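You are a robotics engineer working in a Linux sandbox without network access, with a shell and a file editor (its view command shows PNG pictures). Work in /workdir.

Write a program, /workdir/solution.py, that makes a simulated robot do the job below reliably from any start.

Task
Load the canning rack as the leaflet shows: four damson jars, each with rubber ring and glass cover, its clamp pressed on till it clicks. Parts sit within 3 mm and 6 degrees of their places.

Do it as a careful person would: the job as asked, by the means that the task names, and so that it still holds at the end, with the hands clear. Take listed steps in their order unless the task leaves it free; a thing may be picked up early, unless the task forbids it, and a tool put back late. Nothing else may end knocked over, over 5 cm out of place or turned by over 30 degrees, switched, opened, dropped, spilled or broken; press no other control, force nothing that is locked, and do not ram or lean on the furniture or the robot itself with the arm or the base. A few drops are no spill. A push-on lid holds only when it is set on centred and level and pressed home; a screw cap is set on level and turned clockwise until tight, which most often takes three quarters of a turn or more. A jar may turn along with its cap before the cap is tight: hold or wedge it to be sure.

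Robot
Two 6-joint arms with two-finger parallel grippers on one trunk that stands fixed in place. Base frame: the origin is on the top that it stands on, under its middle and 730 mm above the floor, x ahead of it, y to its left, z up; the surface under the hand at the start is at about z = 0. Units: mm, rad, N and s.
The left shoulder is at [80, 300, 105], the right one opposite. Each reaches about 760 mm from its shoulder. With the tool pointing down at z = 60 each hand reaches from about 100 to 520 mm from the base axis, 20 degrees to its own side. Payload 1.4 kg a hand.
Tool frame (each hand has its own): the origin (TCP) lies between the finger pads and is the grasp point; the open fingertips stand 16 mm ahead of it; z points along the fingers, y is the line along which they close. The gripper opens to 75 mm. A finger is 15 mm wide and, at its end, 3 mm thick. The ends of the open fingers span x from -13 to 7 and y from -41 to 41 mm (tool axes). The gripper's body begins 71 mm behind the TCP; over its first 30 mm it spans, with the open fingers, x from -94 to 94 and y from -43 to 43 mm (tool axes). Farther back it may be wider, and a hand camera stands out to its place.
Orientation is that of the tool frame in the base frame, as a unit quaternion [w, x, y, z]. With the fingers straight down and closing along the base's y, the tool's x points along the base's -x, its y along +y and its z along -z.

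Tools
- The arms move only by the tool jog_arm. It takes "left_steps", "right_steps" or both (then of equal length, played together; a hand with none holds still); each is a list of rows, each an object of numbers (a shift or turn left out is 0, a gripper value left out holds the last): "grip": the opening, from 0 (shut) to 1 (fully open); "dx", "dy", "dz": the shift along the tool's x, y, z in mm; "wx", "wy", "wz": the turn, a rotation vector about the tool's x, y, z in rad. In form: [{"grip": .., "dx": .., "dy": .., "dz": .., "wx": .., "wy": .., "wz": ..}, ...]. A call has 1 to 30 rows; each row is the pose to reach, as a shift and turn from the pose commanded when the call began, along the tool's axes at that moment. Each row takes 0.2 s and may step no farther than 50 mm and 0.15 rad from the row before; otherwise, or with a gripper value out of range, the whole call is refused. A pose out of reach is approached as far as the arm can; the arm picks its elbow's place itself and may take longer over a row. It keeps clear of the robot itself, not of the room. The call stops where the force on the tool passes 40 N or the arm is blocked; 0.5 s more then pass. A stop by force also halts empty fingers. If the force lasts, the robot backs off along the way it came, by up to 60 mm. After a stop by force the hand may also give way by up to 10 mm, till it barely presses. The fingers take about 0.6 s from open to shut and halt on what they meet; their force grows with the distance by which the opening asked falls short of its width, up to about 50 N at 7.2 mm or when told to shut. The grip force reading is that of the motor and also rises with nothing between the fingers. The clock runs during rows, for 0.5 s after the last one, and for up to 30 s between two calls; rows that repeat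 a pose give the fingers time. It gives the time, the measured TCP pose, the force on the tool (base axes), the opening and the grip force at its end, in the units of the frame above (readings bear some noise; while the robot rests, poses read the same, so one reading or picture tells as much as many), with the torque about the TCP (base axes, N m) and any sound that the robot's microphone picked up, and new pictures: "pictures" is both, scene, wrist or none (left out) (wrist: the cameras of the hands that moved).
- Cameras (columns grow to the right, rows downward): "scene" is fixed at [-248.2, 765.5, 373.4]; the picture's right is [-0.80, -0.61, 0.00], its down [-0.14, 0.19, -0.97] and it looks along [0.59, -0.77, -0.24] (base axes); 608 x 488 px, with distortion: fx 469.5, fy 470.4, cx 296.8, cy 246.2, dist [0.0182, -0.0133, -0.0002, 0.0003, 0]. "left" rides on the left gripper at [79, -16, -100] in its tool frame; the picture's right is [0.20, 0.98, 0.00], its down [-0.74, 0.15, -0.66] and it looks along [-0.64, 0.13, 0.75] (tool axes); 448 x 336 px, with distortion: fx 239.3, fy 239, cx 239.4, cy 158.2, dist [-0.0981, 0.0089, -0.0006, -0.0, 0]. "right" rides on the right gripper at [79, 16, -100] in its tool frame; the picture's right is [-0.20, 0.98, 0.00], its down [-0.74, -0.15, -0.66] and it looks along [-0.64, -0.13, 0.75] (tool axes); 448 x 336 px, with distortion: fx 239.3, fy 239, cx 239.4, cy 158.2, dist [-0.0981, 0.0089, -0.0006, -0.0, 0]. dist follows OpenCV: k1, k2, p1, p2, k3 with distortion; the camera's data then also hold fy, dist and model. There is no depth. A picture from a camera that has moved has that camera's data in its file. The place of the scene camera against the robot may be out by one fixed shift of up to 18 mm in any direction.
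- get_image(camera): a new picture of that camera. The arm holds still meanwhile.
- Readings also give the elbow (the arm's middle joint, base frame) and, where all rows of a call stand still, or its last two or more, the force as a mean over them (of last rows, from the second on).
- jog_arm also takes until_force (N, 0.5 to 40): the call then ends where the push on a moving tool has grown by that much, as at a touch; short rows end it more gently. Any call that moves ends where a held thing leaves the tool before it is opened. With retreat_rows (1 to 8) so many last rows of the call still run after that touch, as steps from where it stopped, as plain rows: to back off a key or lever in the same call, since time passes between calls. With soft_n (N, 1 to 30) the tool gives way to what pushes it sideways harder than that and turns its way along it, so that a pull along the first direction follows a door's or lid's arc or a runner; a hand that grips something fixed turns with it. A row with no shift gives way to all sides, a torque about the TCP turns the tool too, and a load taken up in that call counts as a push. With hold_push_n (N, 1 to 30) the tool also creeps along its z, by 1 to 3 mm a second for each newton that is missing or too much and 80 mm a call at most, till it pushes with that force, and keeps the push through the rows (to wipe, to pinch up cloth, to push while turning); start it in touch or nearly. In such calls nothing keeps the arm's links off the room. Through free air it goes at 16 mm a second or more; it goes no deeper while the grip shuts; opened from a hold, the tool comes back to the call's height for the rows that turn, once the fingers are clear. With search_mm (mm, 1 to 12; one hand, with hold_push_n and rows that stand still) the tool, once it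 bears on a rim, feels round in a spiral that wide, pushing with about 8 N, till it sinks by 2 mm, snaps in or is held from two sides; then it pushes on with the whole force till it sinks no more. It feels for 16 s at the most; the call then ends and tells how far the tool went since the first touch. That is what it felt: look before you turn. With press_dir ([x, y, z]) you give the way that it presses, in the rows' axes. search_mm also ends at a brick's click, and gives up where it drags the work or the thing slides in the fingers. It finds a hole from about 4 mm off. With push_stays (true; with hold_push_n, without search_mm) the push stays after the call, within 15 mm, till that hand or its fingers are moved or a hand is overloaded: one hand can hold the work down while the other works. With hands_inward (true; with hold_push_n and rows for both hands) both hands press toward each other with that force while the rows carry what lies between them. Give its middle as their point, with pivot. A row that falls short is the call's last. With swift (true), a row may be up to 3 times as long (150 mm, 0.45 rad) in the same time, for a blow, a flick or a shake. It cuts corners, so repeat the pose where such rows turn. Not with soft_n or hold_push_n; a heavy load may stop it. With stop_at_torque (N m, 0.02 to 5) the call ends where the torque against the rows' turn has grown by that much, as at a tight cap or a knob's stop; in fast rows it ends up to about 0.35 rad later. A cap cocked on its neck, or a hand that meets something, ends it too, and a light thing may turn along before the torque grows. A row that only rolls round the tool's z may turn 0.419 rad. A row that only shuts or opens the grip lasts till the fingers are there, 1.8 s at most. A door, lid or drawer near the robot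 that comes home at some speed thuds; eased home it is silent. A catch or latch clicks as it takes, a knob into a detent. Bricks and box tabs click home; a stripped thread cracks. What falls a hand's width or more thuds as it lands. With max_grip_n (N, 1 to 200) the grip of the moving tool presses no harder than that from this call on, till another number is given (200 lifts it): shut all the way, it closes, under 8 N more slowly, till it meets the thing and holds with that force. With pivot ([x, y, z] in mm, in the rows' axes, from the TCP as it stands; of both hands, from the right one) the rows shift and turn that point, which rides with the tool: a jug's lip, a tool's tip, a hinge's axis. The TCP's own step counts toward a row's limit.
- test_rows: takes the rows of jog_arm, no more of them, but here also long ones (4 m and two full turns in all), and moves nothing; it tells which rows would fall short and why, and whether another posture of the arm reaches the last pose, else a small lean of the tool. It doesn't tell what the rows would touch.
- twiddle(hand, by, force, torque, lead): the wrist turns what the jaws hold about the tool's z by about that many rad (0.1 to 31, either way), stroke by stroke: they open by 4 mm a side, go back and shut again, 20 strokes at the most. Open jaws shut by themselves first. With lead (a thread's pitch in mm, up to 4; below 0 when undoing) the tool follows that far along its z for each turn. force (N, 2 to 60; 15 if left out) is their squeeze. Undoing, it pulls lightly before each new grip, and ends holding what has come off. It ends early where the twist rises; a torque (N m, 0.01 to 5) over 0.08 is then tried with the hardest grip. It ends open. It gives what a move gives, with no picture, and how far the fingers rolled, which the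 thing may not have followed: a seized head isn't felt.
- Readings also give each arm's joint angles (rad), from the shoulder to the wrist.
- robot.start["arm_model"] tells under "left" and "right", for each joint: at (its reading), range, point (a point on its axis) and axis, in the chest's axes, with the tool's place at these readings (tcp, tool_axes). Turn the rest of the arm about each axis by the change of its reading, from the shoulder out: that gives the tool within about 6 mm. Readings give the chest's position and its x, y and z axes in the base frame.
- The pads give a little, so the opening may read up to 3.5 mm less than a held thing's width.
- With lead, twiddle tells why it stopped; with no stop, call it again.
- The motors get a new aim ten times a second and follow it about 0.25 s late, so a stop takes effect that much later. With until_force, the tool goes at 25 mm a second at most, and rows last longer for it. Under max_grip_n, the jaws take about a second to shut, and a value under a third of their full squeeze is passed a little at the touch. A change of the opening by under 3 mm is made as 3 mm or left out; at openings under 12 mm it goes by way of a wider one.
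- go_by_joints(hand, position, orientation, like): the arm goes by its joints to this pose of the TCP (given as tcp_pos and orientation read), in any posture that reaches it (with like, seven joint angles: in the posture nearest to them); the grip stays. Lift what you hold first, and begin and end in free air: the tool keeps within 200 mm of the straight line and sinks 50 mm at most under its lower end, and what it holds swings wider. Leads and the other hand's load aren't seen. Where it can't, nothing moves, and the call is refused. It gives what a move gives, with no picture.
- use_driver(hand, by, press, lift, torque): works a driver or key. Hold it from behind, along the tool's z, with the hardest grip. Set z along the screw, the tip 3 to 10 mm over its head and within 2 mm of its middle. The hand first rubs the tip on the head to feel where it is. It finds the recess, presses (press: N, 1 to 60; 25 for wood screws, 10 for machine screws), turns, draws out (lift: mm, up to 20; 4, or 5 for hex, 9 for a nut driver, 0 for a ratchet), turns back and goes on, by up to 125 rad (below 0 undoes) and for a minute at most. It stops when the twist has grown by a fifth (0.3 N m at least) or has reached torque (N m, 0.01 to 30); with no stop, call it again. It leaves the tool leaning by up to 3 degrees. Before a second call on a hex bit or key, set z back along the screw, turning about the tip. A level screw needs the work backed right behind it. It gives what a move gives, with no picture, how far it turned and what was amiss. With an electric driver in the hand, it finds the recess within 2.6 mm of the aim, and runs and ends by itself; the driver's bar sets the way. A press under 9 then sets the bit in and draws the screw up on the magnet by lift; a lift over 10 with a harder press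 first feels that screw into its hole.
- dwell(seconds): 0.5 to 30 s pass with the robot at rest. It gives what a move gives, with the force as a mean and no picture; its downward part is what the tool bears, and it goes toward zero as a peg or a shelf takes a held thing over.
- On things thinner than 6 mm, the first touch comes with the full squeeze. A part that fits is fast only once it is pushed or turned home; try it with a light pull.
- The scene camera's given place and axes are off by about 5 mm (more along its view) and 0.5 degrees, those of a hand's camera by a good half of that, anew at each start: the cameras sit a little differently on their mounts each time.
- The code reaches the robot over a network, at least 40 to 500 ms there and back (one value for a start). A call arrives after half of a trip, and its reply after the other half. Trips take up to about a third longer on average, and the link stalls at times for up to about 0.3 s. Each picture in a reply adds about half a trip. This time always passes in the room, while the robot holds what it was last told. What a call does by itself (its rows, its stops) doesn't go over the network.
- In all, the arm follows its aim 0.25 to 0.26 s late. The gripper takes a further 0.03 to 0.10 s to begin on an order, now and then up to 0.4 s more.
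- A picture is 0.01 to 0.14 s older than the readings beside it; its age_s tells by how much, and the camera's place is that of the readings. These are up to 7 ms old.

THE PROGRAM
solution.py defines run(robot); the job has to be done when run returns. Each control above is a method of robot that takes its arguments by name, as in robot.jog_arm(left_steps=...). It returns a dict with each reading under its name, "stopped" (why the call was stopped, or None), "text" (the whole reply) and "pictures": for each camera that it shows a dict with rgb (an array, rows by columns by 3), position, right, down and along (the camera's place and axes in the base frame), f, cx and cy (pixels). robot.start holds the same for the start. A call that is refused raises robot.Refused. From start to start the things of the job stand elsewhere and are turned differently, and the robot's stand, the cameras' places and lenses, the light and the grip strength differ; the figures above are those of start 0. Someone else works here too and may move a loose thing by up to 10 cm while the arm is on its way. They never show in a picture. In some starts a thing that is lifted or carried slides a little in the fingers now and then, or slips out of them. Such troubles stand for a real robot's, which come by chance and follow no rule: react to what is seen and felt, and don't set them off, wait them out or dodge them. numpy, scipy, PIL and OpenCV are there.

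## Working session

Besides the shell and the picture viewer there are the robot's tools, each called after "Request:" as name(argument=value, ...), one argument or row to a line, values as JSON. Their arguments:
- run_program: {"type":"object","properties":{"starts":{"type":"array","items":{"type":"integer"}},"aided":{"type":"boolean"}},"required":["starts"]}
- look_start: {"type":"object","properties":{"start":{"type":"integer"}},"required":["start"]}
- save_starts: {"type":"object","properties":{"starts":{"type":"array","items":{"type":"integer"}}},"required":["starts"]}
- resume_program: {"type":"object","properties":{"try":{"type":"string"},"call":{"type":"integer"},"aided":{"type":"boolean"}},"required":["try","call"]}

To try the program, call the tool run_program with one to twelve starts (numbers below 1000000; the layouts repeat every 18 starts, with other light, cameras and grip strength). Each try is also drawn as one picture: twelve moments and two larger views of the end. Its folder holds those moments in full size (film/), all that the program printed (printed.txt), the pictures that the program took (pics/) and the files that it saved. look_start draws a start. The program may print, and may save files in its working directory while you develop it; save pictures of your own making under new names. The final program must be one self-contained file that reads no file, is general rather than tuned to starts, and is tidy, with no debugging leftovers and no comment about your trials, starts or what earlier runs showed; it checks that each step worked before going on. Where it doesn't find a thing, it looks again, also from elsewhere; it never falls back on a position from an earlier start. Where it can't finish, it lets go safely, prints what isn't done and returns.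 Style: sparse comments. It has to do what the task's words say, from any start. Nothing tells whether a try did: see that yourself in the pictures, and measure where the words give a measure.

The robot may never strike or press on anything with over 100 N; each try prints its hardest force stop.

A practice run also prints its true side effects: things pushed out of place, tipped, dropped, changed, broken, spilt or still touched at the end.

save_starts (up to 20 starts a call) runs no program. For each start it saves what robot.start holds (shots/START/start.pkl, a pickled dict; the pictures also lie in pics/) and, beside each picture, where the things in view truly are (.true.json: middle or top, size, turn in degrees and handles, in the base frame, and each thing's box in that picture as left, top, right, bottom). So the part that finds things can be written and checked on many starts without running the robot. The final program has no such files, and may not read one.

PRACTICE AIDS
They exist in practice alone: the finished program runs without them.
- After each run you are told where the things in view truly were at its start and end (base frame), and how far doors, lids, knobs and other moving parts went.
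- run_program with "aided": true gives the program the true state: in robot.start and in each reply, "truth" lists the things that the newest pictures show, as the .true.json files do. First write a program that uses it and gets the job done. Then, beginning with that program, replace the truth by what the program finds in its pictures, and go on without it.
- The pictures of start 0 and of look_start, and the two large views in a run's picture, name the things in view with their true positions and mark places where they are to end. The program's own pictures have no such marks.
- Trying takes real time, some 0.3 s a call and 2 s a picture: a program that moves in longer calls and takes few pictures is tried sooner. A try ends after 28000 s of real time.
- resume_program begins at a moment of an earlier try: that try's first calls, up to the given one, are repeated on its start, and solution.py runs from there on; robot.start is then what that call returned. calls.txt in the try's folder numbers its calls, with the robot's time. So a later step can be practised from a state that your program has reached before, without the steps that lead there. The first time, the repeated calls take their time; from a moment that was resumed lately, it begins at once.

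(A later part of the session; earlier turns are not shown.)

```bash
cd /workdir && cat src/c_view.py src/d_rack.py
```

```text
# ----------------------------------------------------------------- pictures

# Finger points: (tool x, distance outwards from the pad, tool z).
FINGER_SECTIONS = np.array([[[6.3, 0, 15.5], [6.3, 2.5, 15.5], [-6.5, 0, 15.5], [-6.5, 2.5, 15.5]],
                            [[6.3, 1, -12], [6.3, 7.3, -12], [-33, 1, -12], [-33, 4, -12]],
                            [[6.3, 3, -62], [6.3, 28.5, -62], [-78, 3, -62], [-60, 24, -62]]])
FINGER_OUTLINES = {-1: [[-52.3, 2.5, -36], [-7.2, -.15, 14], [5.6, .26, 15.15], [6.2, 2.5, 15.3], [6.3, 7.3, -12],
                        [5.9, 25.1, -53.8], [6.1, 25, -62]],
                   1: [[5.5, 23.6, -68], [6.1, 23, -50.9], [6.6, 21.6, -47], [6.4, 7.1, -12], [6.3, 2.35, 15.2],
                       [5.3, .07, 15.4], [-6.8, .06, 14.55], [-54.9, 4, -34]]}


def finger_points(points, side, gap):
    return (np.asarray(points, float) + [0, gap / 2, 0]) * [1, side, 1]


class View:
    """A hand camera's picture with the camera's frame."""

    def __init__(self, picture, arm):
        self.rgb = np.asarray(picture['rgb'])
        self.K = np.array([[picture['f'], 0, picture['cx']],
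                           [0, picture.get('fy', picture['f']), picture['cy']], [0, 0, 1.]])
        self.dist = np.array(picture.get('dist', np.zeros(5)), float)
        self.arm, self.gap, self.uncorrected = arm, arm.gap, arm.uncorrected
        self.update()

    @property
    def log(self):
        return np.log(self.rgb.astype(np.float32) + 16)

    def update(self):
        self.tool = forward(self.arm.base, self.uncorrected + self.arm.offsets)
        self.camera = self.tool @ self.arm.mount
        self.free = np.zeros(self.rgb.shape[:2], np.uint8)
        self.free[3:246, 3:-3] = 1
        for side, k in product((-1, 1), (0, 1)):
            corners = finger_points(FINGER_SECTIONS[k:k + 2].reshape(-1, 3), side, self.gap)
            fine = np.linspace(corners[:, None], corners[None], 5).reshape(-1, 3)
            hull = cv2.convexHull(np.round(self.project(fine, self.arm.mount)).astype(np.int32))
            cv2.fillConvexPoly(self.free, hull, 0)
        self.free = cv2.erode(self.free, np.ones((3, 3), np.uint8))

    def project(self, points, camera=None):
        camera = self.camera if camera is None else camera
        X = (np.asarray(points, float) - pos(camera)) @ rot(camera)
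        z = np.maximum(X[..., 2], 1e-3)
        x, y = X[..., 0] / z, X[..., 1] / z
        r = np.minimum(x * x + y * y, 3)
        k1, k2, p1, p2, k3 = self.dist
        g = 1 + r * (k1 + r * (k2 + r * k3))
        return np.stack([(x * g + 2 * p1 * x * y + p2 * (r + 2 * x * x)) * self.K[0, 0] + self.K[0, 2],
                         (y * g + p1 * (r + 2 * y * y) + 2 * p2 * x * y) * self.K[1, 1] + self.K[1, 2]], -1)

    def rays(self, uv):
        uv = np.asarray(uv, float)
        flat = cv2.undistortPointsIter(uv.reshape(-1, 1, 2), self.K, self.dist, None, None, (3, 20, 1e-9))
        rays = np.c_[flat.reshape(-1, 2), np.ones(len(flat))] @ rot(self.camera).T
        return rays.reshape(uv.shape[:-1] + (3,))

    def on_level(self, uv, z):
        d = self.rays(uv)
        return pos(self.camera) + d * ((z - self.camera[2, 3]) / np.minimum(d[..., 2], -1e-3))[..., None]

    def without(self, points):
        """This view with the part of the picture that some points span left out."""
        view = copy(self)
        view.free = self.free.copy()
        if np.min((points - pos(self.camera)) @ self.camera[:3, 2]) < 30:
            return view
        hull = cv2.convexHull(np.round(np.clip(self.project(points), -999, 999)).astype(np.int32))
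        cv2.fillConvexPoly(view.free, hull, 0)
        cv2.polylines(view.free, [hull], True, 0, 5)
        return view

    def shifted(self, by):
        view = copy(self)
        view.camera = shifted(self.camera, by)
        return view

    def open_at(self, uv):
        """Whether pixels show the room rather than the hand."""
        return sample(self.free, uv) > 0


def sample(image, uv):
    flat = np.clip(uv, -9, 9999).reshape(-1, 2).astype(np.float32)
    n = len(flat)
    flat = np.r_[flat, np.zeros((-n % 512 if n else 512, 2), np.float32)].reshape(-1, 512, 2)
    out = cv2.remap(image, flat, None, cv2.INTER_LINEAR, borderMode=cv2.BORDER_REPLICATE)
    return out.reshape((-1,) + image.shape[2:])[:n].reshape(uv.shape[:-1] + image.shape[2:])


# An outline is an array of rows: point, tangent and the colour step expected on crossing it
# from the tangent's right to its left in the picture (zero for a step of any kind).

ANY_STEP = np.zeros(3)
BRIGHTER = np.ones(3) / 3


def along_lines(corners, step=ANY_STEP, spacing=2.5):
    rows = []
    for a, b in zip(np.asarray(corners, float), np.asarray(corners, float)[1:]):
        n = max(int(norm(b - a) / spacing), 2)
        u = (np.arange(n)[:, None] + .7) / (n + .4)
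        rows.append(np.c_[a + u * (b - a), np.tile(np.r_[unit(b - a), step], (n, 1))])
    return np.concatenate(rows)


def along_circle(radius, z, step=ANY_STEP, n=64):
    p = circle(radius, z, n)
    return np.c_[p, unit(np.cross(UP, p)), np.tile(step, (n, 1))]


def place_outline(view, outline, T):
    """Pixels and unit normals of an outline."""
    uv = view.project(apply(T, outline[:, :3]))
    t = unit(view.project(apply(T, outline[:, :3] + .2 * outline[:, 3:6])) - uv)
    return uv, np.stack([t[..., 1], -t[..., 0]], -1)


def step_strength(change, expected):
    if expected.any():
        return np.einsum('...i,...i', change, expected.astype(np.float32))
    r, g, b = np.moveaxis(change, -1, 0)
    return np.sqrt(((r + g + b) / 3) ** 2 + (r - g) ** 2 + (g - b) ** 2 + (b - r) ** 2)


@lru_cache(24)
def slopes(view, blur):
    gy, gx = np.gradient(cv2.GaussianBlur(view.log, (0, 0), blur) * blur, axis=(0, 1))
    return gx, gy


def support(view, outline, uv, normals, blur, cap=.06, strict=.7):
    x, y = (sample(g, uv) for g in slopes(view, blur))
    nx, ny = normals[..., :1].astype(np.float32), normals[..., 1:].astype(np.float32)
    across = step_strength(x * nx + y * ny, outline[:, 6:])
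    along = np.abs(step_strength(x * ny - y * nx, outline[:, 6:]))
    seen = view.open_at(uv)
    return (np.tanh((across - strict * along) / cap) * seen).sum(-1) / np.maximum(seen.sum(-1), .5 * len(outline))


def edge_score(view, outline, frames, blur=1., **how):
    """Mean support, 0 to 1, that the picture gives an outline at each of many frames."""
    parts = np.array_split(frames, 1 + len(frames) * len(outline) // 100000)
    return np.concatenate([support(view, outline, *place_outline(view, outline, part), blur, **how) for part in parts])


def nearest_edges(smooth, uv, normals, expected, reach):
    t = np.arange(-reach - 1, reach + 1.01, .5)
    profile = sample(smooth, uv[:, None] + normals[:, None] * t[:, None])
    g = step_strength(profile[:, 2:] - profile[:, :-2], expected[:, None])
    a, b, c, t = g[:, :-2], g[:, 1:-1], g[:, 2:], t[2:-2]
    merit = np.where((b >= a) & (b >= c) & (b > 0), np.tanh(b / .08) * np.exp(-.6 * (t / reach) ** 2), 0)
    rows, k = np.arange(len(uv)), merit.argmax(1)
    a, b, c = a[rows, k], b[rows, k], c[rows, k]
    offset = t[k] + .5 * np.clip((a - c) / (2 * (a - 2 * b + c) - 1e-9), -1, 1)
    return offset, np.where(merit[rows, k] > 0, np.tanh((b / .025) ** 2), 0)


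def moved(T, x, pivot):
    """T shifted by x[:3] and turned by x[3:] (degrees) about the pivot."""
    R = turn(np.radians(x[..., 3:]))
    return frame(pivot + x[..., :3] + R @ (pos(T) - pivot), R @ rot(T))


def fit_outline(views, outline_of, start, spread, reaches, pivot, guess, trust=1.):
    """Move a frame until its outline lies on the edges in the views.

    spread is a 6 x k matrix whose columns are the expected ways (mm, degrees) off from start, and trust
    weighs the edges against it. Returns the frame and the share of the outline that found an edge."""
    spread = np.diag(spread) if np.ndim(spread) == 1 else spread
    smooth = [cv2.GaussianBlur(view.log, (0, 0), .7) for view in views]
    k = spread.shape[1]
    x = np.linalg.lstsq(spread, guess, rcond=None)[0]
    for reach in reaches:
        frames = moved(start, np.r_[[x], x + .01 * np.eye(k)] @ spread.T, pivot)
        rates, offsets, weights, total = [], [], [], 0
        for view, image in zip(views, smooth):
            outline = outline_of(view, frames[0])
            total += len(outline)
            uv, n = place_outline(view, outline, frames)
            seen = view.open_at(uv[0])
            offset, weight = nearest_edges(image, uv[0, seen], n[0, seen], outline[seen, 6:], reach)
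            rates.append(np.sum((uv[1:] - uv[0]) * n[0], -1).T[seen] / .01)
            offsets.append(offset)
            weights.append(weight)
        J, offset, weight = map(np.concatenate, (rates, offsets, weights))
        d = np.zeros(k)
        for scale in np.array([1, .6, .4, .3, .3]) * reach:
            w = weight / (1 + ((J @ d - offset) / scale) ** 2) ** 2
            d = np.linalg.solve(J.T @ (J * w[:, None]) + np.eye(k), J.T @ (w * offset) - x)
        x = x + d
    share = np.sum(weight / (1 + ((J @ d - offset) / .8) ** 4)) / max(len(offset), .4 * total, 1)
    firmness = J.T @ (J * w[:, None])
    x = np.linalg.solve(firmness + np.eye(k) / trust, firmness @ x + x)
    return moved(start, spread @ x, pivot), share


def find_mount(views):
    """The camera's place on the hand, from the open fingers in several pictures."""
    view = copy(views[0])
    arm = view.arm
    view.rgb = np.mean([v.rgb for v in views], 0)
    view.camera, view.free = arm.nominal_mount, np.ones_like(view.free)
    outline = np.concatenate([along_lines(finger_points(corners, side * arm.sign, view.gap), -arm.sign * BRIGHTER)
                              for side, corners in FINGER_OUTLINES.items()])
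    steps = np.arange(-8, 8.1)
    shifts = np.array(list(product(steps, steps, steps[::2]))) @ rot(view.camera).T
    best = shifts[edge_score(view, outline, frame(shifts), 1.5, cap=.15).argmax()]
    T, share = fit_outline([view], lambda *_: outline, frame(), [3, 3, 3, .25, .25, .25], (4, 3, 2, 2),
                           pos(view.camera), np.r_[best, 0, 0, 0])
    return inv(T) @ arm.nominal_mount, share


# ----------------------------------------------------------------- the rack
# Its frame lies on the plate's middle with the handles along y.

BOARD_Z = 12.
PLATE_Z = 18.
PLATE_RADIUS = 112.
HOLE_PITCH = 16.58
CUP_RADIUS, CUP_HEIGHT = 30.3, 17.
CUPS = np.array([[x, y, 0] for x in (52.6, -52.6) for y in (52.6, -52.6)])
RACK_OUTLINE = np.concatenate([along_circle(PLATE_RADIUS, 0, n=200)]
                              + [along_circle(CUP_RADIUS + 1.5, CUP_HEIGHT, n=60) + np.r_[c, np.zeros(6)] for c in CUPS])


def plate_holes(view, middle, half):
    """Dark dots on the plate's level around a place."""
    g = np.arange(-half, half, .75)
    X, Y = np.meshgrid(g + middle[0], g + middle[1], indexing='ij')
    uv = view.project(np.stack([X, Y, np.full_like(X, PLATE_Z)], -1))
    s = 2 / .75
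    gx, gy = np.gradient(cv2.GaussianBlur(sample(view.log.mean(2), uv), (0, 0), s))
    (xx, xy), yy = np.gradient(gx), np.gradient(gy, axis=1)
    both = (xx + yy) * s * s
    low = both / 2 - np.sqrt(((xx - yy) / 2) ** 2 + xy ** 2) * s * s
    peak = (low == ndimage.maximum_filter(low, 11)) & (low > .008) & (low > .31 * both) & view.open_at(uv)
    i, j = np.array(np.nonzero(peak[1:-1, 1:-1])) + 1

    def finer(a, b, c):
        return .75 * np.clip((a - c) / (2 * (a - 2 * b + c) - 1e-12), -1, 1)

    return np.c_[X[i, j] + finer(both[i - 1, j], both[i, j], both[i + 1, j]),
                 Y[i, j] + finer(both[i, j - 1], both[i, j], both[i, j + 1])]


def square_lattice(dots):
    """The most dots that lie on a square lattice, and their places in it."""
    best = (np.zeros((0, 2)), np.zeros((0, 2)))
    whole = np.c_[dots, np.ones(len(dots))]
    done = np.zeros(len(dots), bool)
    for seed, dot in enumerate(dots):
        near = (dots - dot)[np.abs(norm(dots - dot) - HOLE_PITCH) < 3.5]
        if done[seed] or len(near) < 3:
            continue
        R = about(2, np.angle(np.sum(np.exp(4j * np.arctan2(near[:, 1], near[:, 0])))) / 4)[:2, :2]
        ij = np.round(near @ R / HOLE_PITCH)
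        good = (np.abs(ij).sum(1) == 1) & (norm(near @ R - ij * HOLE_PITCH) < 4)
        if good.sum() < 3 or np.linalg.matrix_rank(ij[good]) < 2:
            continue
        H = np.linalg.inv(np.r_[np.c_[np.linalg.lstsq(ij[good], near[good], rcond=None)[0].T, dot], [[0, 0, 1]]])
        for radius in (2.5, 4, 6, 9, 13):
            u = whole @ H.T
            u = u[:, :2] / u[:, 2:]
            ij = np.round(u)
            good = (norm(u - ij) < (.14 if radius < 9 else .08)) & (norm(ij) < radius)
            if good.sum() < 6:
                break
            if radius < 4 or good.sum() < 14:
                H = np.r_[np.linalg.lstsq(whole[good], ij[good], rcond=None)[0].T, [[0, 0, 1]]]
            else:
                H = cv2.findHomography(dots[good], ij[good], 0)[0]
            if H is None:
                break
        else:
            done |= good & (good.sum() > 40)
            if good.sum() > len(best[0]):
                best = (dots[good], ij[good])
    return best


def plate_pose(view, points, uv, start):
    fit = least_squares(lambda x: (view.project(apply(moved(start, x, pos(start)), points)) - uv).ravel(),
                        np.zeros(6), loss='soft_l1', f_scale=.3)
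    return moved(start, fit.x, pos(start)), np.sqrt(np.mean(fit.fun ** 2))


def sight_rack(view, expected=None):
    """The rack's frame as this view has it (turned by some quarter turns, if not expected), or None."""
    if expected is None:
        dots = plate_holes(view, view.on_level(np.array([224., 90.]), PLATE_Z), 260)
    else:
        dots = plate_holes(view, pos(expected), 160)
    dots, ij = square_lattice(dots)
    if len(dots) < 25 or np.ptp(ij, axis=0).min() < 5:
        return None
    ij = ij - np.round(ij.mean(0))
    points = np.c_[ij * HOLE_PITCH, np.zeros(len(ij))]
    A = np.linalg.lstsq(np.c_[points[:, :2], np.ones(len(ij))], dots, rcond=None)[0]
    start = frame(np.r_[A[2], PLATE_Z], about(2, np.arctan2(A[0, 1] - A[1, 0], A[0, 0] + A[1, 1])))
    T, error = plate_pose(view, points, view.project(np.c_[dots, np.full(len(dots), PLATE_Z)]), start)
    shifts = np.array(list(product(range(-5, 6), range(-5, 6), [0])))
    outside = np.sum(norm(ij - shifts[:, None, :2]) > 6.3, 1)
    frames = T @ frame(shifts * HOLE_PITCH)
    scores = edge_score(view, RACK_OUTLINE, frames) - .03 * outside
    first, second = np.argsort(-scores)[:2]
    if error > .6 or scores[first] < scores[second] + .08:
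        return None
    T = frames[first]
    if expected is not None:
        T = max((T @ frame(R=about(2, k * np.pi / 2)) for k in range(4)), key=lambda F: F[:3, 0] @ expected[:3, 0])
    return T


def track_rack(view, expected):
    """The rack's frame from a few of the plate's holes, given that it is within 6 mm of the expected one."""
    dots = plate_holes(view, pos(expected), 115)
    dots = np.c_[dots, np.full(len(dots), PLATE_Z)]
    own = apply(inv(expected), dots)[:, :2]
    off = wrap(own, HOLE_PITCH)
    votes = (norm(off[:, None] - off) < 1.3) & (norm(own) < 108) & (norm(off) < 6.5)
    if len(dots) == 0 or votes.sum(1).max() < max(8, len(dots) / 5):
        return None
    good = votes[votes.sum(1).argmax()]
    points, uv = np.c_[own - off, np.zeros(len(own))][good], view.project(dots[good])
    spread = np.array([5, 5, 1, .3, .3, .5])
    fit = least_squares(lambda x: np.r_[(view.project(apply(moved(expected, x * spread, pos(expected)), points))
                                         - uv).ravel() / .5, x], np.zeros(6), loss='soft_l1')
    return moved(expected, fit.x * spread, pos(expected))


ARM_ERRORS = np.array([.6, .4, .4, 2.5, 2.5, 2.5, 30, 30, 30, .6, .6])


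def calibrate(arms, sightings, rack):
    """Fit each arm's joint zeros and footing, and the rack's frame, to (view, rack in camera) pairs."""
    groups = [(arm, [(view.uncorrected, seen) for view, seen in sightings if view.arm is arm]) for arm in arms]
    groups = [(arm, np.array([p[0] for p in pairs]), np.array([p[1] for p in pairs])) for arm, pairs in groups if pairs]
    heading = np.arctan2(rack[1, 0], rack[0, 0])

    def rack_at(x):
        return frame([rack[0, 3] + x[0], rack[1, 3] + x[1], PLATE_Z], about(2, heading + np.radians(x[2])))

    def errors(arm, x):
        x = x * ARM_ERRORS
        return np.radians(x[:6]), moved(arm.nominal_base, np.r_[x[6:], 0], pos(arm.nominal_base))

    def misses(x):
        rows = [x[:3] / 50, x[3:]]
        for (arm, angles, seen), own in zip(groups, x[3:].reshape(len(groups), -1)):
            offsets, base = errors(arm, own)
            off = inv(rack_at(x)) @ forward(base, angles + offsets) @ arm.mount @ seen
            rows.append(np.c_[pos(off) / .7, np.degrees(turn_vec(rot(off))) / .17].ravel())
            rows.append(pos(forward(base, arm.first + offsets) - forward(arm.nominal_base, arm.first)) / 3)
        return np.concatenate(rows)

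    fit = least_squares(misses, np.zeros(3 + len(ARM_ERRORS) * len(groups)), loss='soft_l1', f_scale=2.)
    for (arm, _, _), own in zip(groups, fit.x[3:].reshape(len(groups), -1)):
        arm.offsets, arm.base = errors(arm, own)
    return rack_at(fit.x), np.sqrt(np.mean(fit.fun ** 2))
```

```bash
cd /workdir && cat src/e_room.py src/f_things.py
```

```text
# ------------------------------------------------------------ keeping clear

class Solid:
    """A box with rounded upright edges; with no half sides, a cylinder."""

    def __init__(self, T, low, high, radius=0., half=(0, 0)):
        self.back = inv(T @ frame([0, 0, (low + high) / 2]))
        self.height, self.radius, self.half = (high - low) / 2, radius, np.array(half, float)

    def distance(self, points):
        p = np.abs(points @ rot(self.back).T + pos(self.back))
        q = p[..., :2] - self.half
        side = norm(np.maximum(q, 0)) + np.minimum(q.max(-1), 0) - self.radius
        end = p[..., 2] - self.height
        return np.hypot(np.maximum(side, 0), np.maximum(end, 0)) + np.minimum(np.maximum(side, end), 0)


def hand_balls(gap):
    """Balls (x, y, z, radius) that fill the hand, in the tool's frame."""
    sections = np.r_[np.linspace(*FINGER_SECTIONS[:2], 5), np.linspace(*FINGER_SECTIONS[1:], 5)[1:]]
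    skin = np.linspace(sections[:, :2], sections[:, 2:], 5).reshape(-1, 3)
    fingers = np.concatenate([finger_points(skin, side, gap) for side in (-1, 1)])
    body = [[x, y, z, radius] for x, z, radius in ((-88, -62, 12), (-76, -84, 20), (-44, -84, 20), (-12, -84, 20))
            for y in np.linspace(-1, 1, 4) * max(gap / 2 + 8, 26)]
    return np.r_[np.c_[fingers, np.zeros(len(fingers))], body, [[-44, 0, -120, 36], [15, 0, -118, 16], [45, 0, -116, 16]]]


def arm_balls(arm, a, gap, extra=None):
    """Centres (..., n, 3) and radii of balls that fill an arm and what it holds."""
    shoulder, elbow, pitch, centre, ahead, T = links(arm.base, a)
    hand = np.r_[hand_balls(gap), [np.r_[pos(arm.nominal_mount) - 10 * arm.nominal_mount[:3, 2], 25]]]
    if extra is not None:
        hand = np.r_[hand, extra]
    big = [(centre, 40), (centre + 45 * ahead, 38), ((centre + pitch) / 2 + 40 * ahead, 38), (pitch, 42)]
    big += [(elbow + u * (pitch - elbow), 45) for u in (0, .25, .5, .75)]
    big += [(shoulder + u * (elbow - shoulder), 42) for u in (.3, .55, .8)]
    return (np.concatenate([apply(T, hand[:, :3]), np.stack([b[0] for b in big], -2)], -2),
            np.r_[hand[:, 3], [b[1] for b in big]])


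MAST = np.array([[32., 0, 10], [-114, 0, 314]])


def rod_distance(points, a, b):
    a, b = a[..., None, :], b[..., None, :]
    u = np.clip(np.sum((points - a) * (b - a), -1) / np.sum((b - a) ** 2, -1), 0, 1)
    return norm(points - a - u[..., None] * (b - a))


def body_distance(arm, a):
    """The room that is left before the arm's controller stops it short of the robot's own body."""
    shoulder, elbow, pitch, centre, _, T = links(arm.nominal_base, a - arm.offsets)
    hand = apply(T, [[-35, 0, -63], [92, -18 * arm.sign, -106], [-41, 0, -147]])
    post = pos(arm.nominal_base)
    wrist = np.concatenate([hand, np.stack([centre, pitch], -2)], -2)
    return np.concatenate([rod_distance(wrist, *MAST) - [111, 53, 85, 98, 118],
                           150 * norm(a[..., None, :] - arm.barred) - 25,
                           rod_distance(hand, shoulder, elbow) - [118, 60, 92],
                           rod_distance(hand, post * [1, 1, 0], post - [0, 0, 7]) - [144, 86, 118]], -1).min(-1)


class Space:
    """What one arm has to keep clear of."""

    def __init__(self, arm, solids, other, gap=None, held=None):
        self.arm, self.solids, self.held = arm, solids, held
        self.post = Solid(arm.base, -105, 50, 52)
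        self.gap = arm.gap if gap is None else gap
        centres, radii = other
        self.other = np.c_[centres, radii + 70][radii > 0]

    def clearance(self, a):
        centres, radii = arm_balls(self.arm, np.nan_to_num(a), self.gap, self.held)
        clear = 2 * body_distance(self.arm, np.nan_to_num(a))
        clear = np.minimum(clear, (self.post.distance(centres[..., :-3, :]) - radii[:-3]).min(-1))
        flat = centres.reshape(-1, 3)
        middle = (flat.min(0) + flat.max(0)) / 2
        span = norm(flat - middle).max() + 100
        for solid in self.solids:
            if solid.distance(middle) < span:
                clear = np.minimum(clear, (solid.distance(centres) - radii).min(-1))
        big = centres[..., radii > 0, None, :]
        apart = norm(big - self.other[:, :3]) - radii[radii > 0, None] - self.other[:, 3]
        return np.where(np.isnan(a).any(-1), -99, np.minimum(clear, apart.min((-1, -2))))

    def passable(self, corners, margin, ends):
        """Whether a chain of joint poses keeps the margin, less near ends that are tighter."""
        path = joint_path(corners)
        tips = pos(forward(self.arm.base, path))
        need = np.full(len(path), float(margin))
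        for end, clear in ends:
            need = np.minimum(need, clear - 1.5 + .2 * norm(tips - end))
        return all(np.all(self.clearance(path[k::3]) > need[k::3]) for k in (1, 0, 2) if k < len(path))

    def route(self, start, goal, rng):
        """Joint poses leading from start to goal, or None."""
        ends = [(pos(forward(self.arm.base, a)), float(self.clearance(a))) for a in (start, goal)]

        def raised(a, lift, fold):
            b = a + np.array([0, -lift - fold, fold * .8, .2 * fold + .6 * lift, 0, 0])
            return np.clip(b, JOINT_LOW + self.arm.offsets + .05, JOINT_HIGH + self.arm.offsets - .05)

        tries = [[start, goal]]
        for fold, lift in sorted(product((0, .2, .45), (.08, .16, .26, .4, .6)), key=lambda t: 1.5 * t[0] + t[1]):
            tries += [[start, raised(start, lift, fold), raised(goal, lift, fold), goal]]
        for corners in tries:
            if self.passable(corners, 16, ends):
                return joint_path(corners)
        trees = [[[start]], [[goal]]]
        for k in range(1200):
            margin = max(16 - k / 80, 7)
            own, facing = trees[k % 2], trees[1 - k % 2]
            chain = own[rng.integers(len(own))]
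            step = raised(chain[-1] + rng.normal(0, rng.uniform(.03, .35), 6), rng.uniform(0, .3), rng.uniform(-.15, .2))
            if self.passable([chain[-1], step], margin, ends):
                own.append(chain + [step])
                nearest = min(facing, key=lambda c: norm(c[-1] - step))
                if self.passable([step, nearest[-1]], margin, ends):
                    corners = (own[-1] + nearest[::-1])[::1 - 2 * (k % 2)]
                    for i in range(len(corners) - 2, 0, -1):
                        if self.passable([corners[i - 1], corners[i + 1]], margin, ends):
                            del corners[i]
                    return joint_path(corners)
        return None


def joint_path(corners, step=.025):
    return np.concatenate([np.linspace(a, b, 1 + int(np.abs(b - a).max() / step), endpoint=False)
                           for a, b in zip(corners, corners[1:])] + [[corners[-1]]])


# ---------------------------------------------------------------- the parts
# Round parts have their frame under their middle, a clamp under the middle of its back.

ORANGE = np.array([.85, -.95, .1])
PURPLE = np.array([.3, -1.3, .4])
GREEN = np.array([-1., 1., 0])
NEAR, FAR, BOTH = 1, -1, 0
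FINGERTIP = 15.5


def round_outline(eye, circles, walls):
    """Outline of a turned shape seen from eye; the steps are those on going inwards."""
    parts = []
    for radius, z, side, step in circles:
        rows = along_circle(radius, z, step if eye[2] > z else -step)
        facing = unit(rows[:, :2]) @ eye[:2] - radius
        parts.append(rows[(facing * side >= 0)])
    for radius, low, high, step in walls:
        if norm(eye[:2]) > radius + 8:
            for side in (-1, 1):
                t = np.arctan2(eye[1], eye[0]) + side * np.arccos(radius / norm(eye[:2]))
                ends = [[radius * np.cos(t), radius * np.sin(t), z] for z in (low, high)[::side]]
                parts.append(along_lines(ends, step))
    return np.concatenate(parts)


class Holds:
    """Ways to take a part: tool frames in the part's frame, with the part's width there and a cost."""

    def __init__(self, rows):
        tips, axes, self.widths, self.costs = map(np.array, zip(*rows))
        self.gaps = np.where(self.widths < 8, 10, np.minimum(self.widths + 18, OPENING))
        self.frames = frame(tips - FINGERTIP * axes[..., 2], axes)


class Thing:
    turns, fine_turns = (frame(R=about(2, np.arange(n) * 2 * np.pi / n)) for n in (24, 360))
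    strict, decoys, reach = .7, 1, 15

    def __init__(self, T):
        self.T = T
        self.cup = self.hold = self.width = None
        self.failures = 0

    @property
    def centre(self):
        return np.array([0, 0, (self.low + self.high) / 2])

    @property
    def middle(self):
        return apply(self.T, [self.centre])[0]

    @property
    def tilt(self):
        return angle_between(self.T[:3, 2], UP)

    @property
    def level(self):
        return abs(wrap(self.tilt, 90)) < 4

    @property
    def on_rack(self):
        """Whether it lies on one of the rack's jars."""
        return self.hold is None and self.middle[2] > 75

    @property
    def corners(self):
        return np.r_[circle(self.radius, self.low, 12), circle(self.radius, self.high, 12)]

    @property
    def skin(self):
        return np.concatenate([circle(self.radius - .8, z, 24) for z in (self.low, self.centre[2], self.high)])

    def apart(self, A, B):
        """About how far (mm) it would move from one frame to another, its symmetry aside."""
        C = inv(A) @ B
        axes = [1, 0, 1] if len(self.turns) == 2 else [0, 0, 1]
        spin = np.abs(np.abs(rot(C).diagonal()) * [1, 0, 0] + rot(C).diagonal() * [0, 0, 1] - 1) @ axes
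        return norm(apply(C, [self.centre])[0] - self.centre) + self.radius * np.sqrt(2 * spin)

    def outline(self, view, T):
        return self.seen_from(apply(inv(T), [pos(view.camera)])[0])

    def solid(self):
        return Solid(self.T, self.low, self.high, self.radius)

    def resting(self, place, R):
        """Its frame when turned by R, with its middle over a point and its lowest corner on that point's level."""
        p = np.asarray(place, float) - R @ self.centre
        p[..., 2] = np.asarray(place)[..., 2] - (self.corners @ R.swapaxes(-1, -2))[..., 2].min(-1)
        return frame(p, R)


def spun(count, R, lift=0, span=360):
    return [(about(2, np.radians(span * k / count)) @ R, lift) for k in range(count)]


def jar_holds():
    for lean in (0, 10, 20, 30):
        R = tool_axes(0, lean)
        yield [0, 0, 60] + 14 * R[:, 2], R, 57, 0
    for lean in (-135, -112, -90, -68, -55, -50, -45, -40, -35, -20, 35, 40, 45, 50, 55, 68, 90, 112, 135):
        R = tool_axes(0, lean)
        yield [0, 0, 42 if abs(lean) < 60 else 34] + 11 * R[:, 2], R, 57, .3


class Jar(Thing):
    name, low, high, radius = 'jar', 0., 70., 29.
    holds, mass, squeeze = Holds(jar_holds()), .15, 40
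    sure, slack = .28, [2, .4, 2.5, .5, 4, 0]
    rests = np.r_[[np.eye(3)], about(2, np.arange(8) * np.pi / 4) @ about(1, np.radians(88))]
    postures, leans = spun(1, np.eye(3)) + spun(30, rests[1]), (14,)
    usual_level, faint, likely = 45., .03, .25
    seat, sunk, standoff, plain, allowed = 0., CUP_HEIGHT, 6., .3, (3.5, 2, 4)

    def seen_from(self, eye):
        slant = angle_between(eye - [0, 0, 50], UP)
        circles = []
        if slant > 32:
            circles += [(27.3, 58, NEAR, -PURPLE * np.sign(eye[2] - 58))]
        if slant > 38:
            circles += [(26.2, 1.4, NEAR if eye[2] > 1 else FAR, PURPLE)]
        if slant < 68:
            circles += [(19.2, 70, NEAR, PURPLE), (19.9, 61.5, FAR, PURPLE), (26.8, 58, FAR, PURPLE)]
        return round_outline(eye, circles, [(26.2, 4, 56, PURPLE)] * int(slant > 38))


def ring_holds():
    for lean, outer in product((0, 12, 24, 34), (-1, 1)):
        yield [0, 25.75 * outer, -2 + lean / 17], tool_axes(0, lean), 5.5, lean / 30
    for lean, outer in product((0, 10, 20), (-1, 1)):
        yield [0, 25.75 * outer, .1 + lean / 9], tool_axes(0, lean), 5.5, 4 + lean / 10


class Ring(Thing):
    name, low, high, radius = 'ring', 0., 2.5, 28.5
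    holds, mass, squeeze = Holds(ring_holds()), 0, 12
    sure, slack = .33, [2.5, 1, 2, 7, 8, 7]
    rests = about(1, np.array([0.]))
    postures, leans = spun(1, rests[0]) + spun(1, rests[0], 14) + spun(8, about(1, .24)) + spun(12, about(1, .49)), ()
    usual_level, faint, likely = 22., .004, .35
    seat, sunk, standoff, plain, allowed = 65., 0., 4., .4, (3.3, 1.2, 3)

    @property
    def on_stand(self):
        return self.tilt < 12 and 23 < self.middle[2] < 32

    def seen_from(self, eye):
        under, over = (0, 2.5) if eye[2] > 1 else (2.5, 0)
        return round_outline(eye, [(28.5, under, NEAR, ORANGE), (28.5, over, FAR, ORANGE),
                                   (23, over, NEAR, -ORANGE), (23, under, FAR, -ORANGE)], [])


def cover_holds():
    for lean in (0, 10, 20, 30, 40):
        R = tool_axes(0, lean)
        yield [0, 0, 6] + (4.5 - lean / 10) * R[:, 2], R, 57.5, lean / 60


class Cover(Thing):
    name, low, high, radius = 'cover', 0., 11., 29.
    holds, mass, squeeze = Holds(cover_holds()), .04, 30
    sure, slack = .3, [2, .4, 2, 1, 4, 0]
    rests = about(1, np.array([0.]))
    postures, leans = spun(1, rests[0]) + spun(1, rests[0], 11) + spun(8, about(1, .3)), ()
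    usual_level, faint, likely = 26., .003, .25
    seat, sunk, standoff, plain, allowed = 67., 2.5, 5.5, .42, (3.3, 1, 4)

    def seen_from(self, eye):
        under, over = (0, 10) if eye[2] > 5 else (10, 0)
        if self.on_rack:
            return round_outline(eye, [(29, 9.3, FAR, GREEN)], [])
        return round_outline(eye, [(29, under, NEAR, GREEN), (29, over, FAR, GREEN)], [(29, 1, 9, GREEN)])


def clamp_sheets():
    side = np.array([[32.5, -23.5], [30.3, -19], [30.7, .6]])
    side = np.r_[side, side[::-1] * [-1, 1]]
    sheets = [[[a[0], -7, a[1]], [a[0], 7, a[1]], [b[0], 7, b[1]], [b[0], -7, b[1]]] for a, b in zip(side, side[1:])]
    sheets += [[[28.2, y, .6], [23.3, y, 9.5], [-23.3, y, 9.5], [-28.2, y, .6]] for y in (-6.6, 6.6)]
    edges = [along_lines([[x, y, z] for x, z in side], spacing=2) for y in (-7, 7)]
    edges += [along_lines(sheet, spacing=2) for sheet in sheets[5:]]
    edges += [along_lines([[x, -7, z], [x, 7, z]], spacing=2) for x, z in side[[0, 2, 3, 5]]]
    return np.array(sheets, float), np.concatenate(edges)


def clamp_holds():
    for size, side in product((0, 12, 24, 36, 54, 70, 90, 110, 126, 132, 138, 144, 160, 180), (-1, 1)):
        if side > 0 or size % 180:
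            R = tool_axes(90, side * size)
            yield [0, 0, -9] + 4 * abs(np.cos(np.radians(2 * size))) * R[:, 2], R, 63, .3
    for size, side in product((38, 42, 46, 52), (-1, 1)):
        yield [0, 0, -4.5], tool_axes(90, side * size), 63, .5
    for lean in (-24, -12, 0, 12, 24, 36):
        R = tool_axes(0, lean)
        yield [0, 0, 2 + abs(lean) / 10], R, 14, 0
    for lean, side in product((-36, -24, 0, 12, 24, 36, 44), (-1, 1)):
        R = about(0, side * np.pi / 2) @ tool_axes(0, lean)
        yield [0, 0, 4.8] + 4 * abs(np.cos(np.radians(2 * lean))) * R[:, 2], R, 10, 1


class Clamp(Thing):
    name, low, high, radius = 'clamp', -23.5, 9.5, 33.
    holds, mass, squeeze = Holds(clamp_holds()), 0, 35
    sure, slack = .3, [2, .5, 2, 1, 2, 1]
    turns = fine_turns = frame(R=about(2, np.array([0, np.pi])))
    rests = np.r_[about(2, np.arange(6) * np.pi / 6), about(2, np.arange(12) * np.pi / 6) @ about(0, np.pi / 2)]
    postures = spun(30, about(0, np.pi / 2)) + spun(15, np.eye(3), 0, 180) + spun(15, about(0, np.pi), 0, 180)
    leans, strict, decoys, reach = (13, 26), 1.6, 6, 24
    usual_level, faint, likely = 18., .01, .25
    seat, sunk, standoff, plain, allowed = 77., 23.5, 9., .3, (4.5, 3, 7)
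    sheets, edges = clamp_sheets()
    skin = edges[::2, :3]
    corners = np.array([[x * s, y, z] for x, z in ((32.7, -23.5), (31.2, 1.2), (23.3, 9.5)) for s in (-1, 1) for y in (-7, 7)])

    def seen_from(self, eye):
        points = self.edges[:, :3]
        rays = unit(eye - points)
        normals = unit(np.cross(self.sheets[:, 1] - self.sheets[:, 0], self.sheets[:, 2] - self.sheets[:, 1]))
        far = np.sum((self.sheets[:, 0] - points[:, None]) * normals, -1) / (rays @ normals.T + 1e-9)
        hits = points[:, None] + far[..., None] * rays[:, None]
        inwards = unit(np.cross(normals[:, None], np.roll(self.sheets, -1, 1) - self.sheets))
        inside = np.all(np.sum((hits[:, :, None] - self.sheets) * inwards, -1) > -.5, -1)
        return self.edges[~np.any(inside & (far > 2), 1) & (norm(np.cross(rays, self.edges[:, 3:6])) > .3)]

    def solid(self):
        return Solid(self.T, self.low, self.high, 0, (32.5, 7))
```

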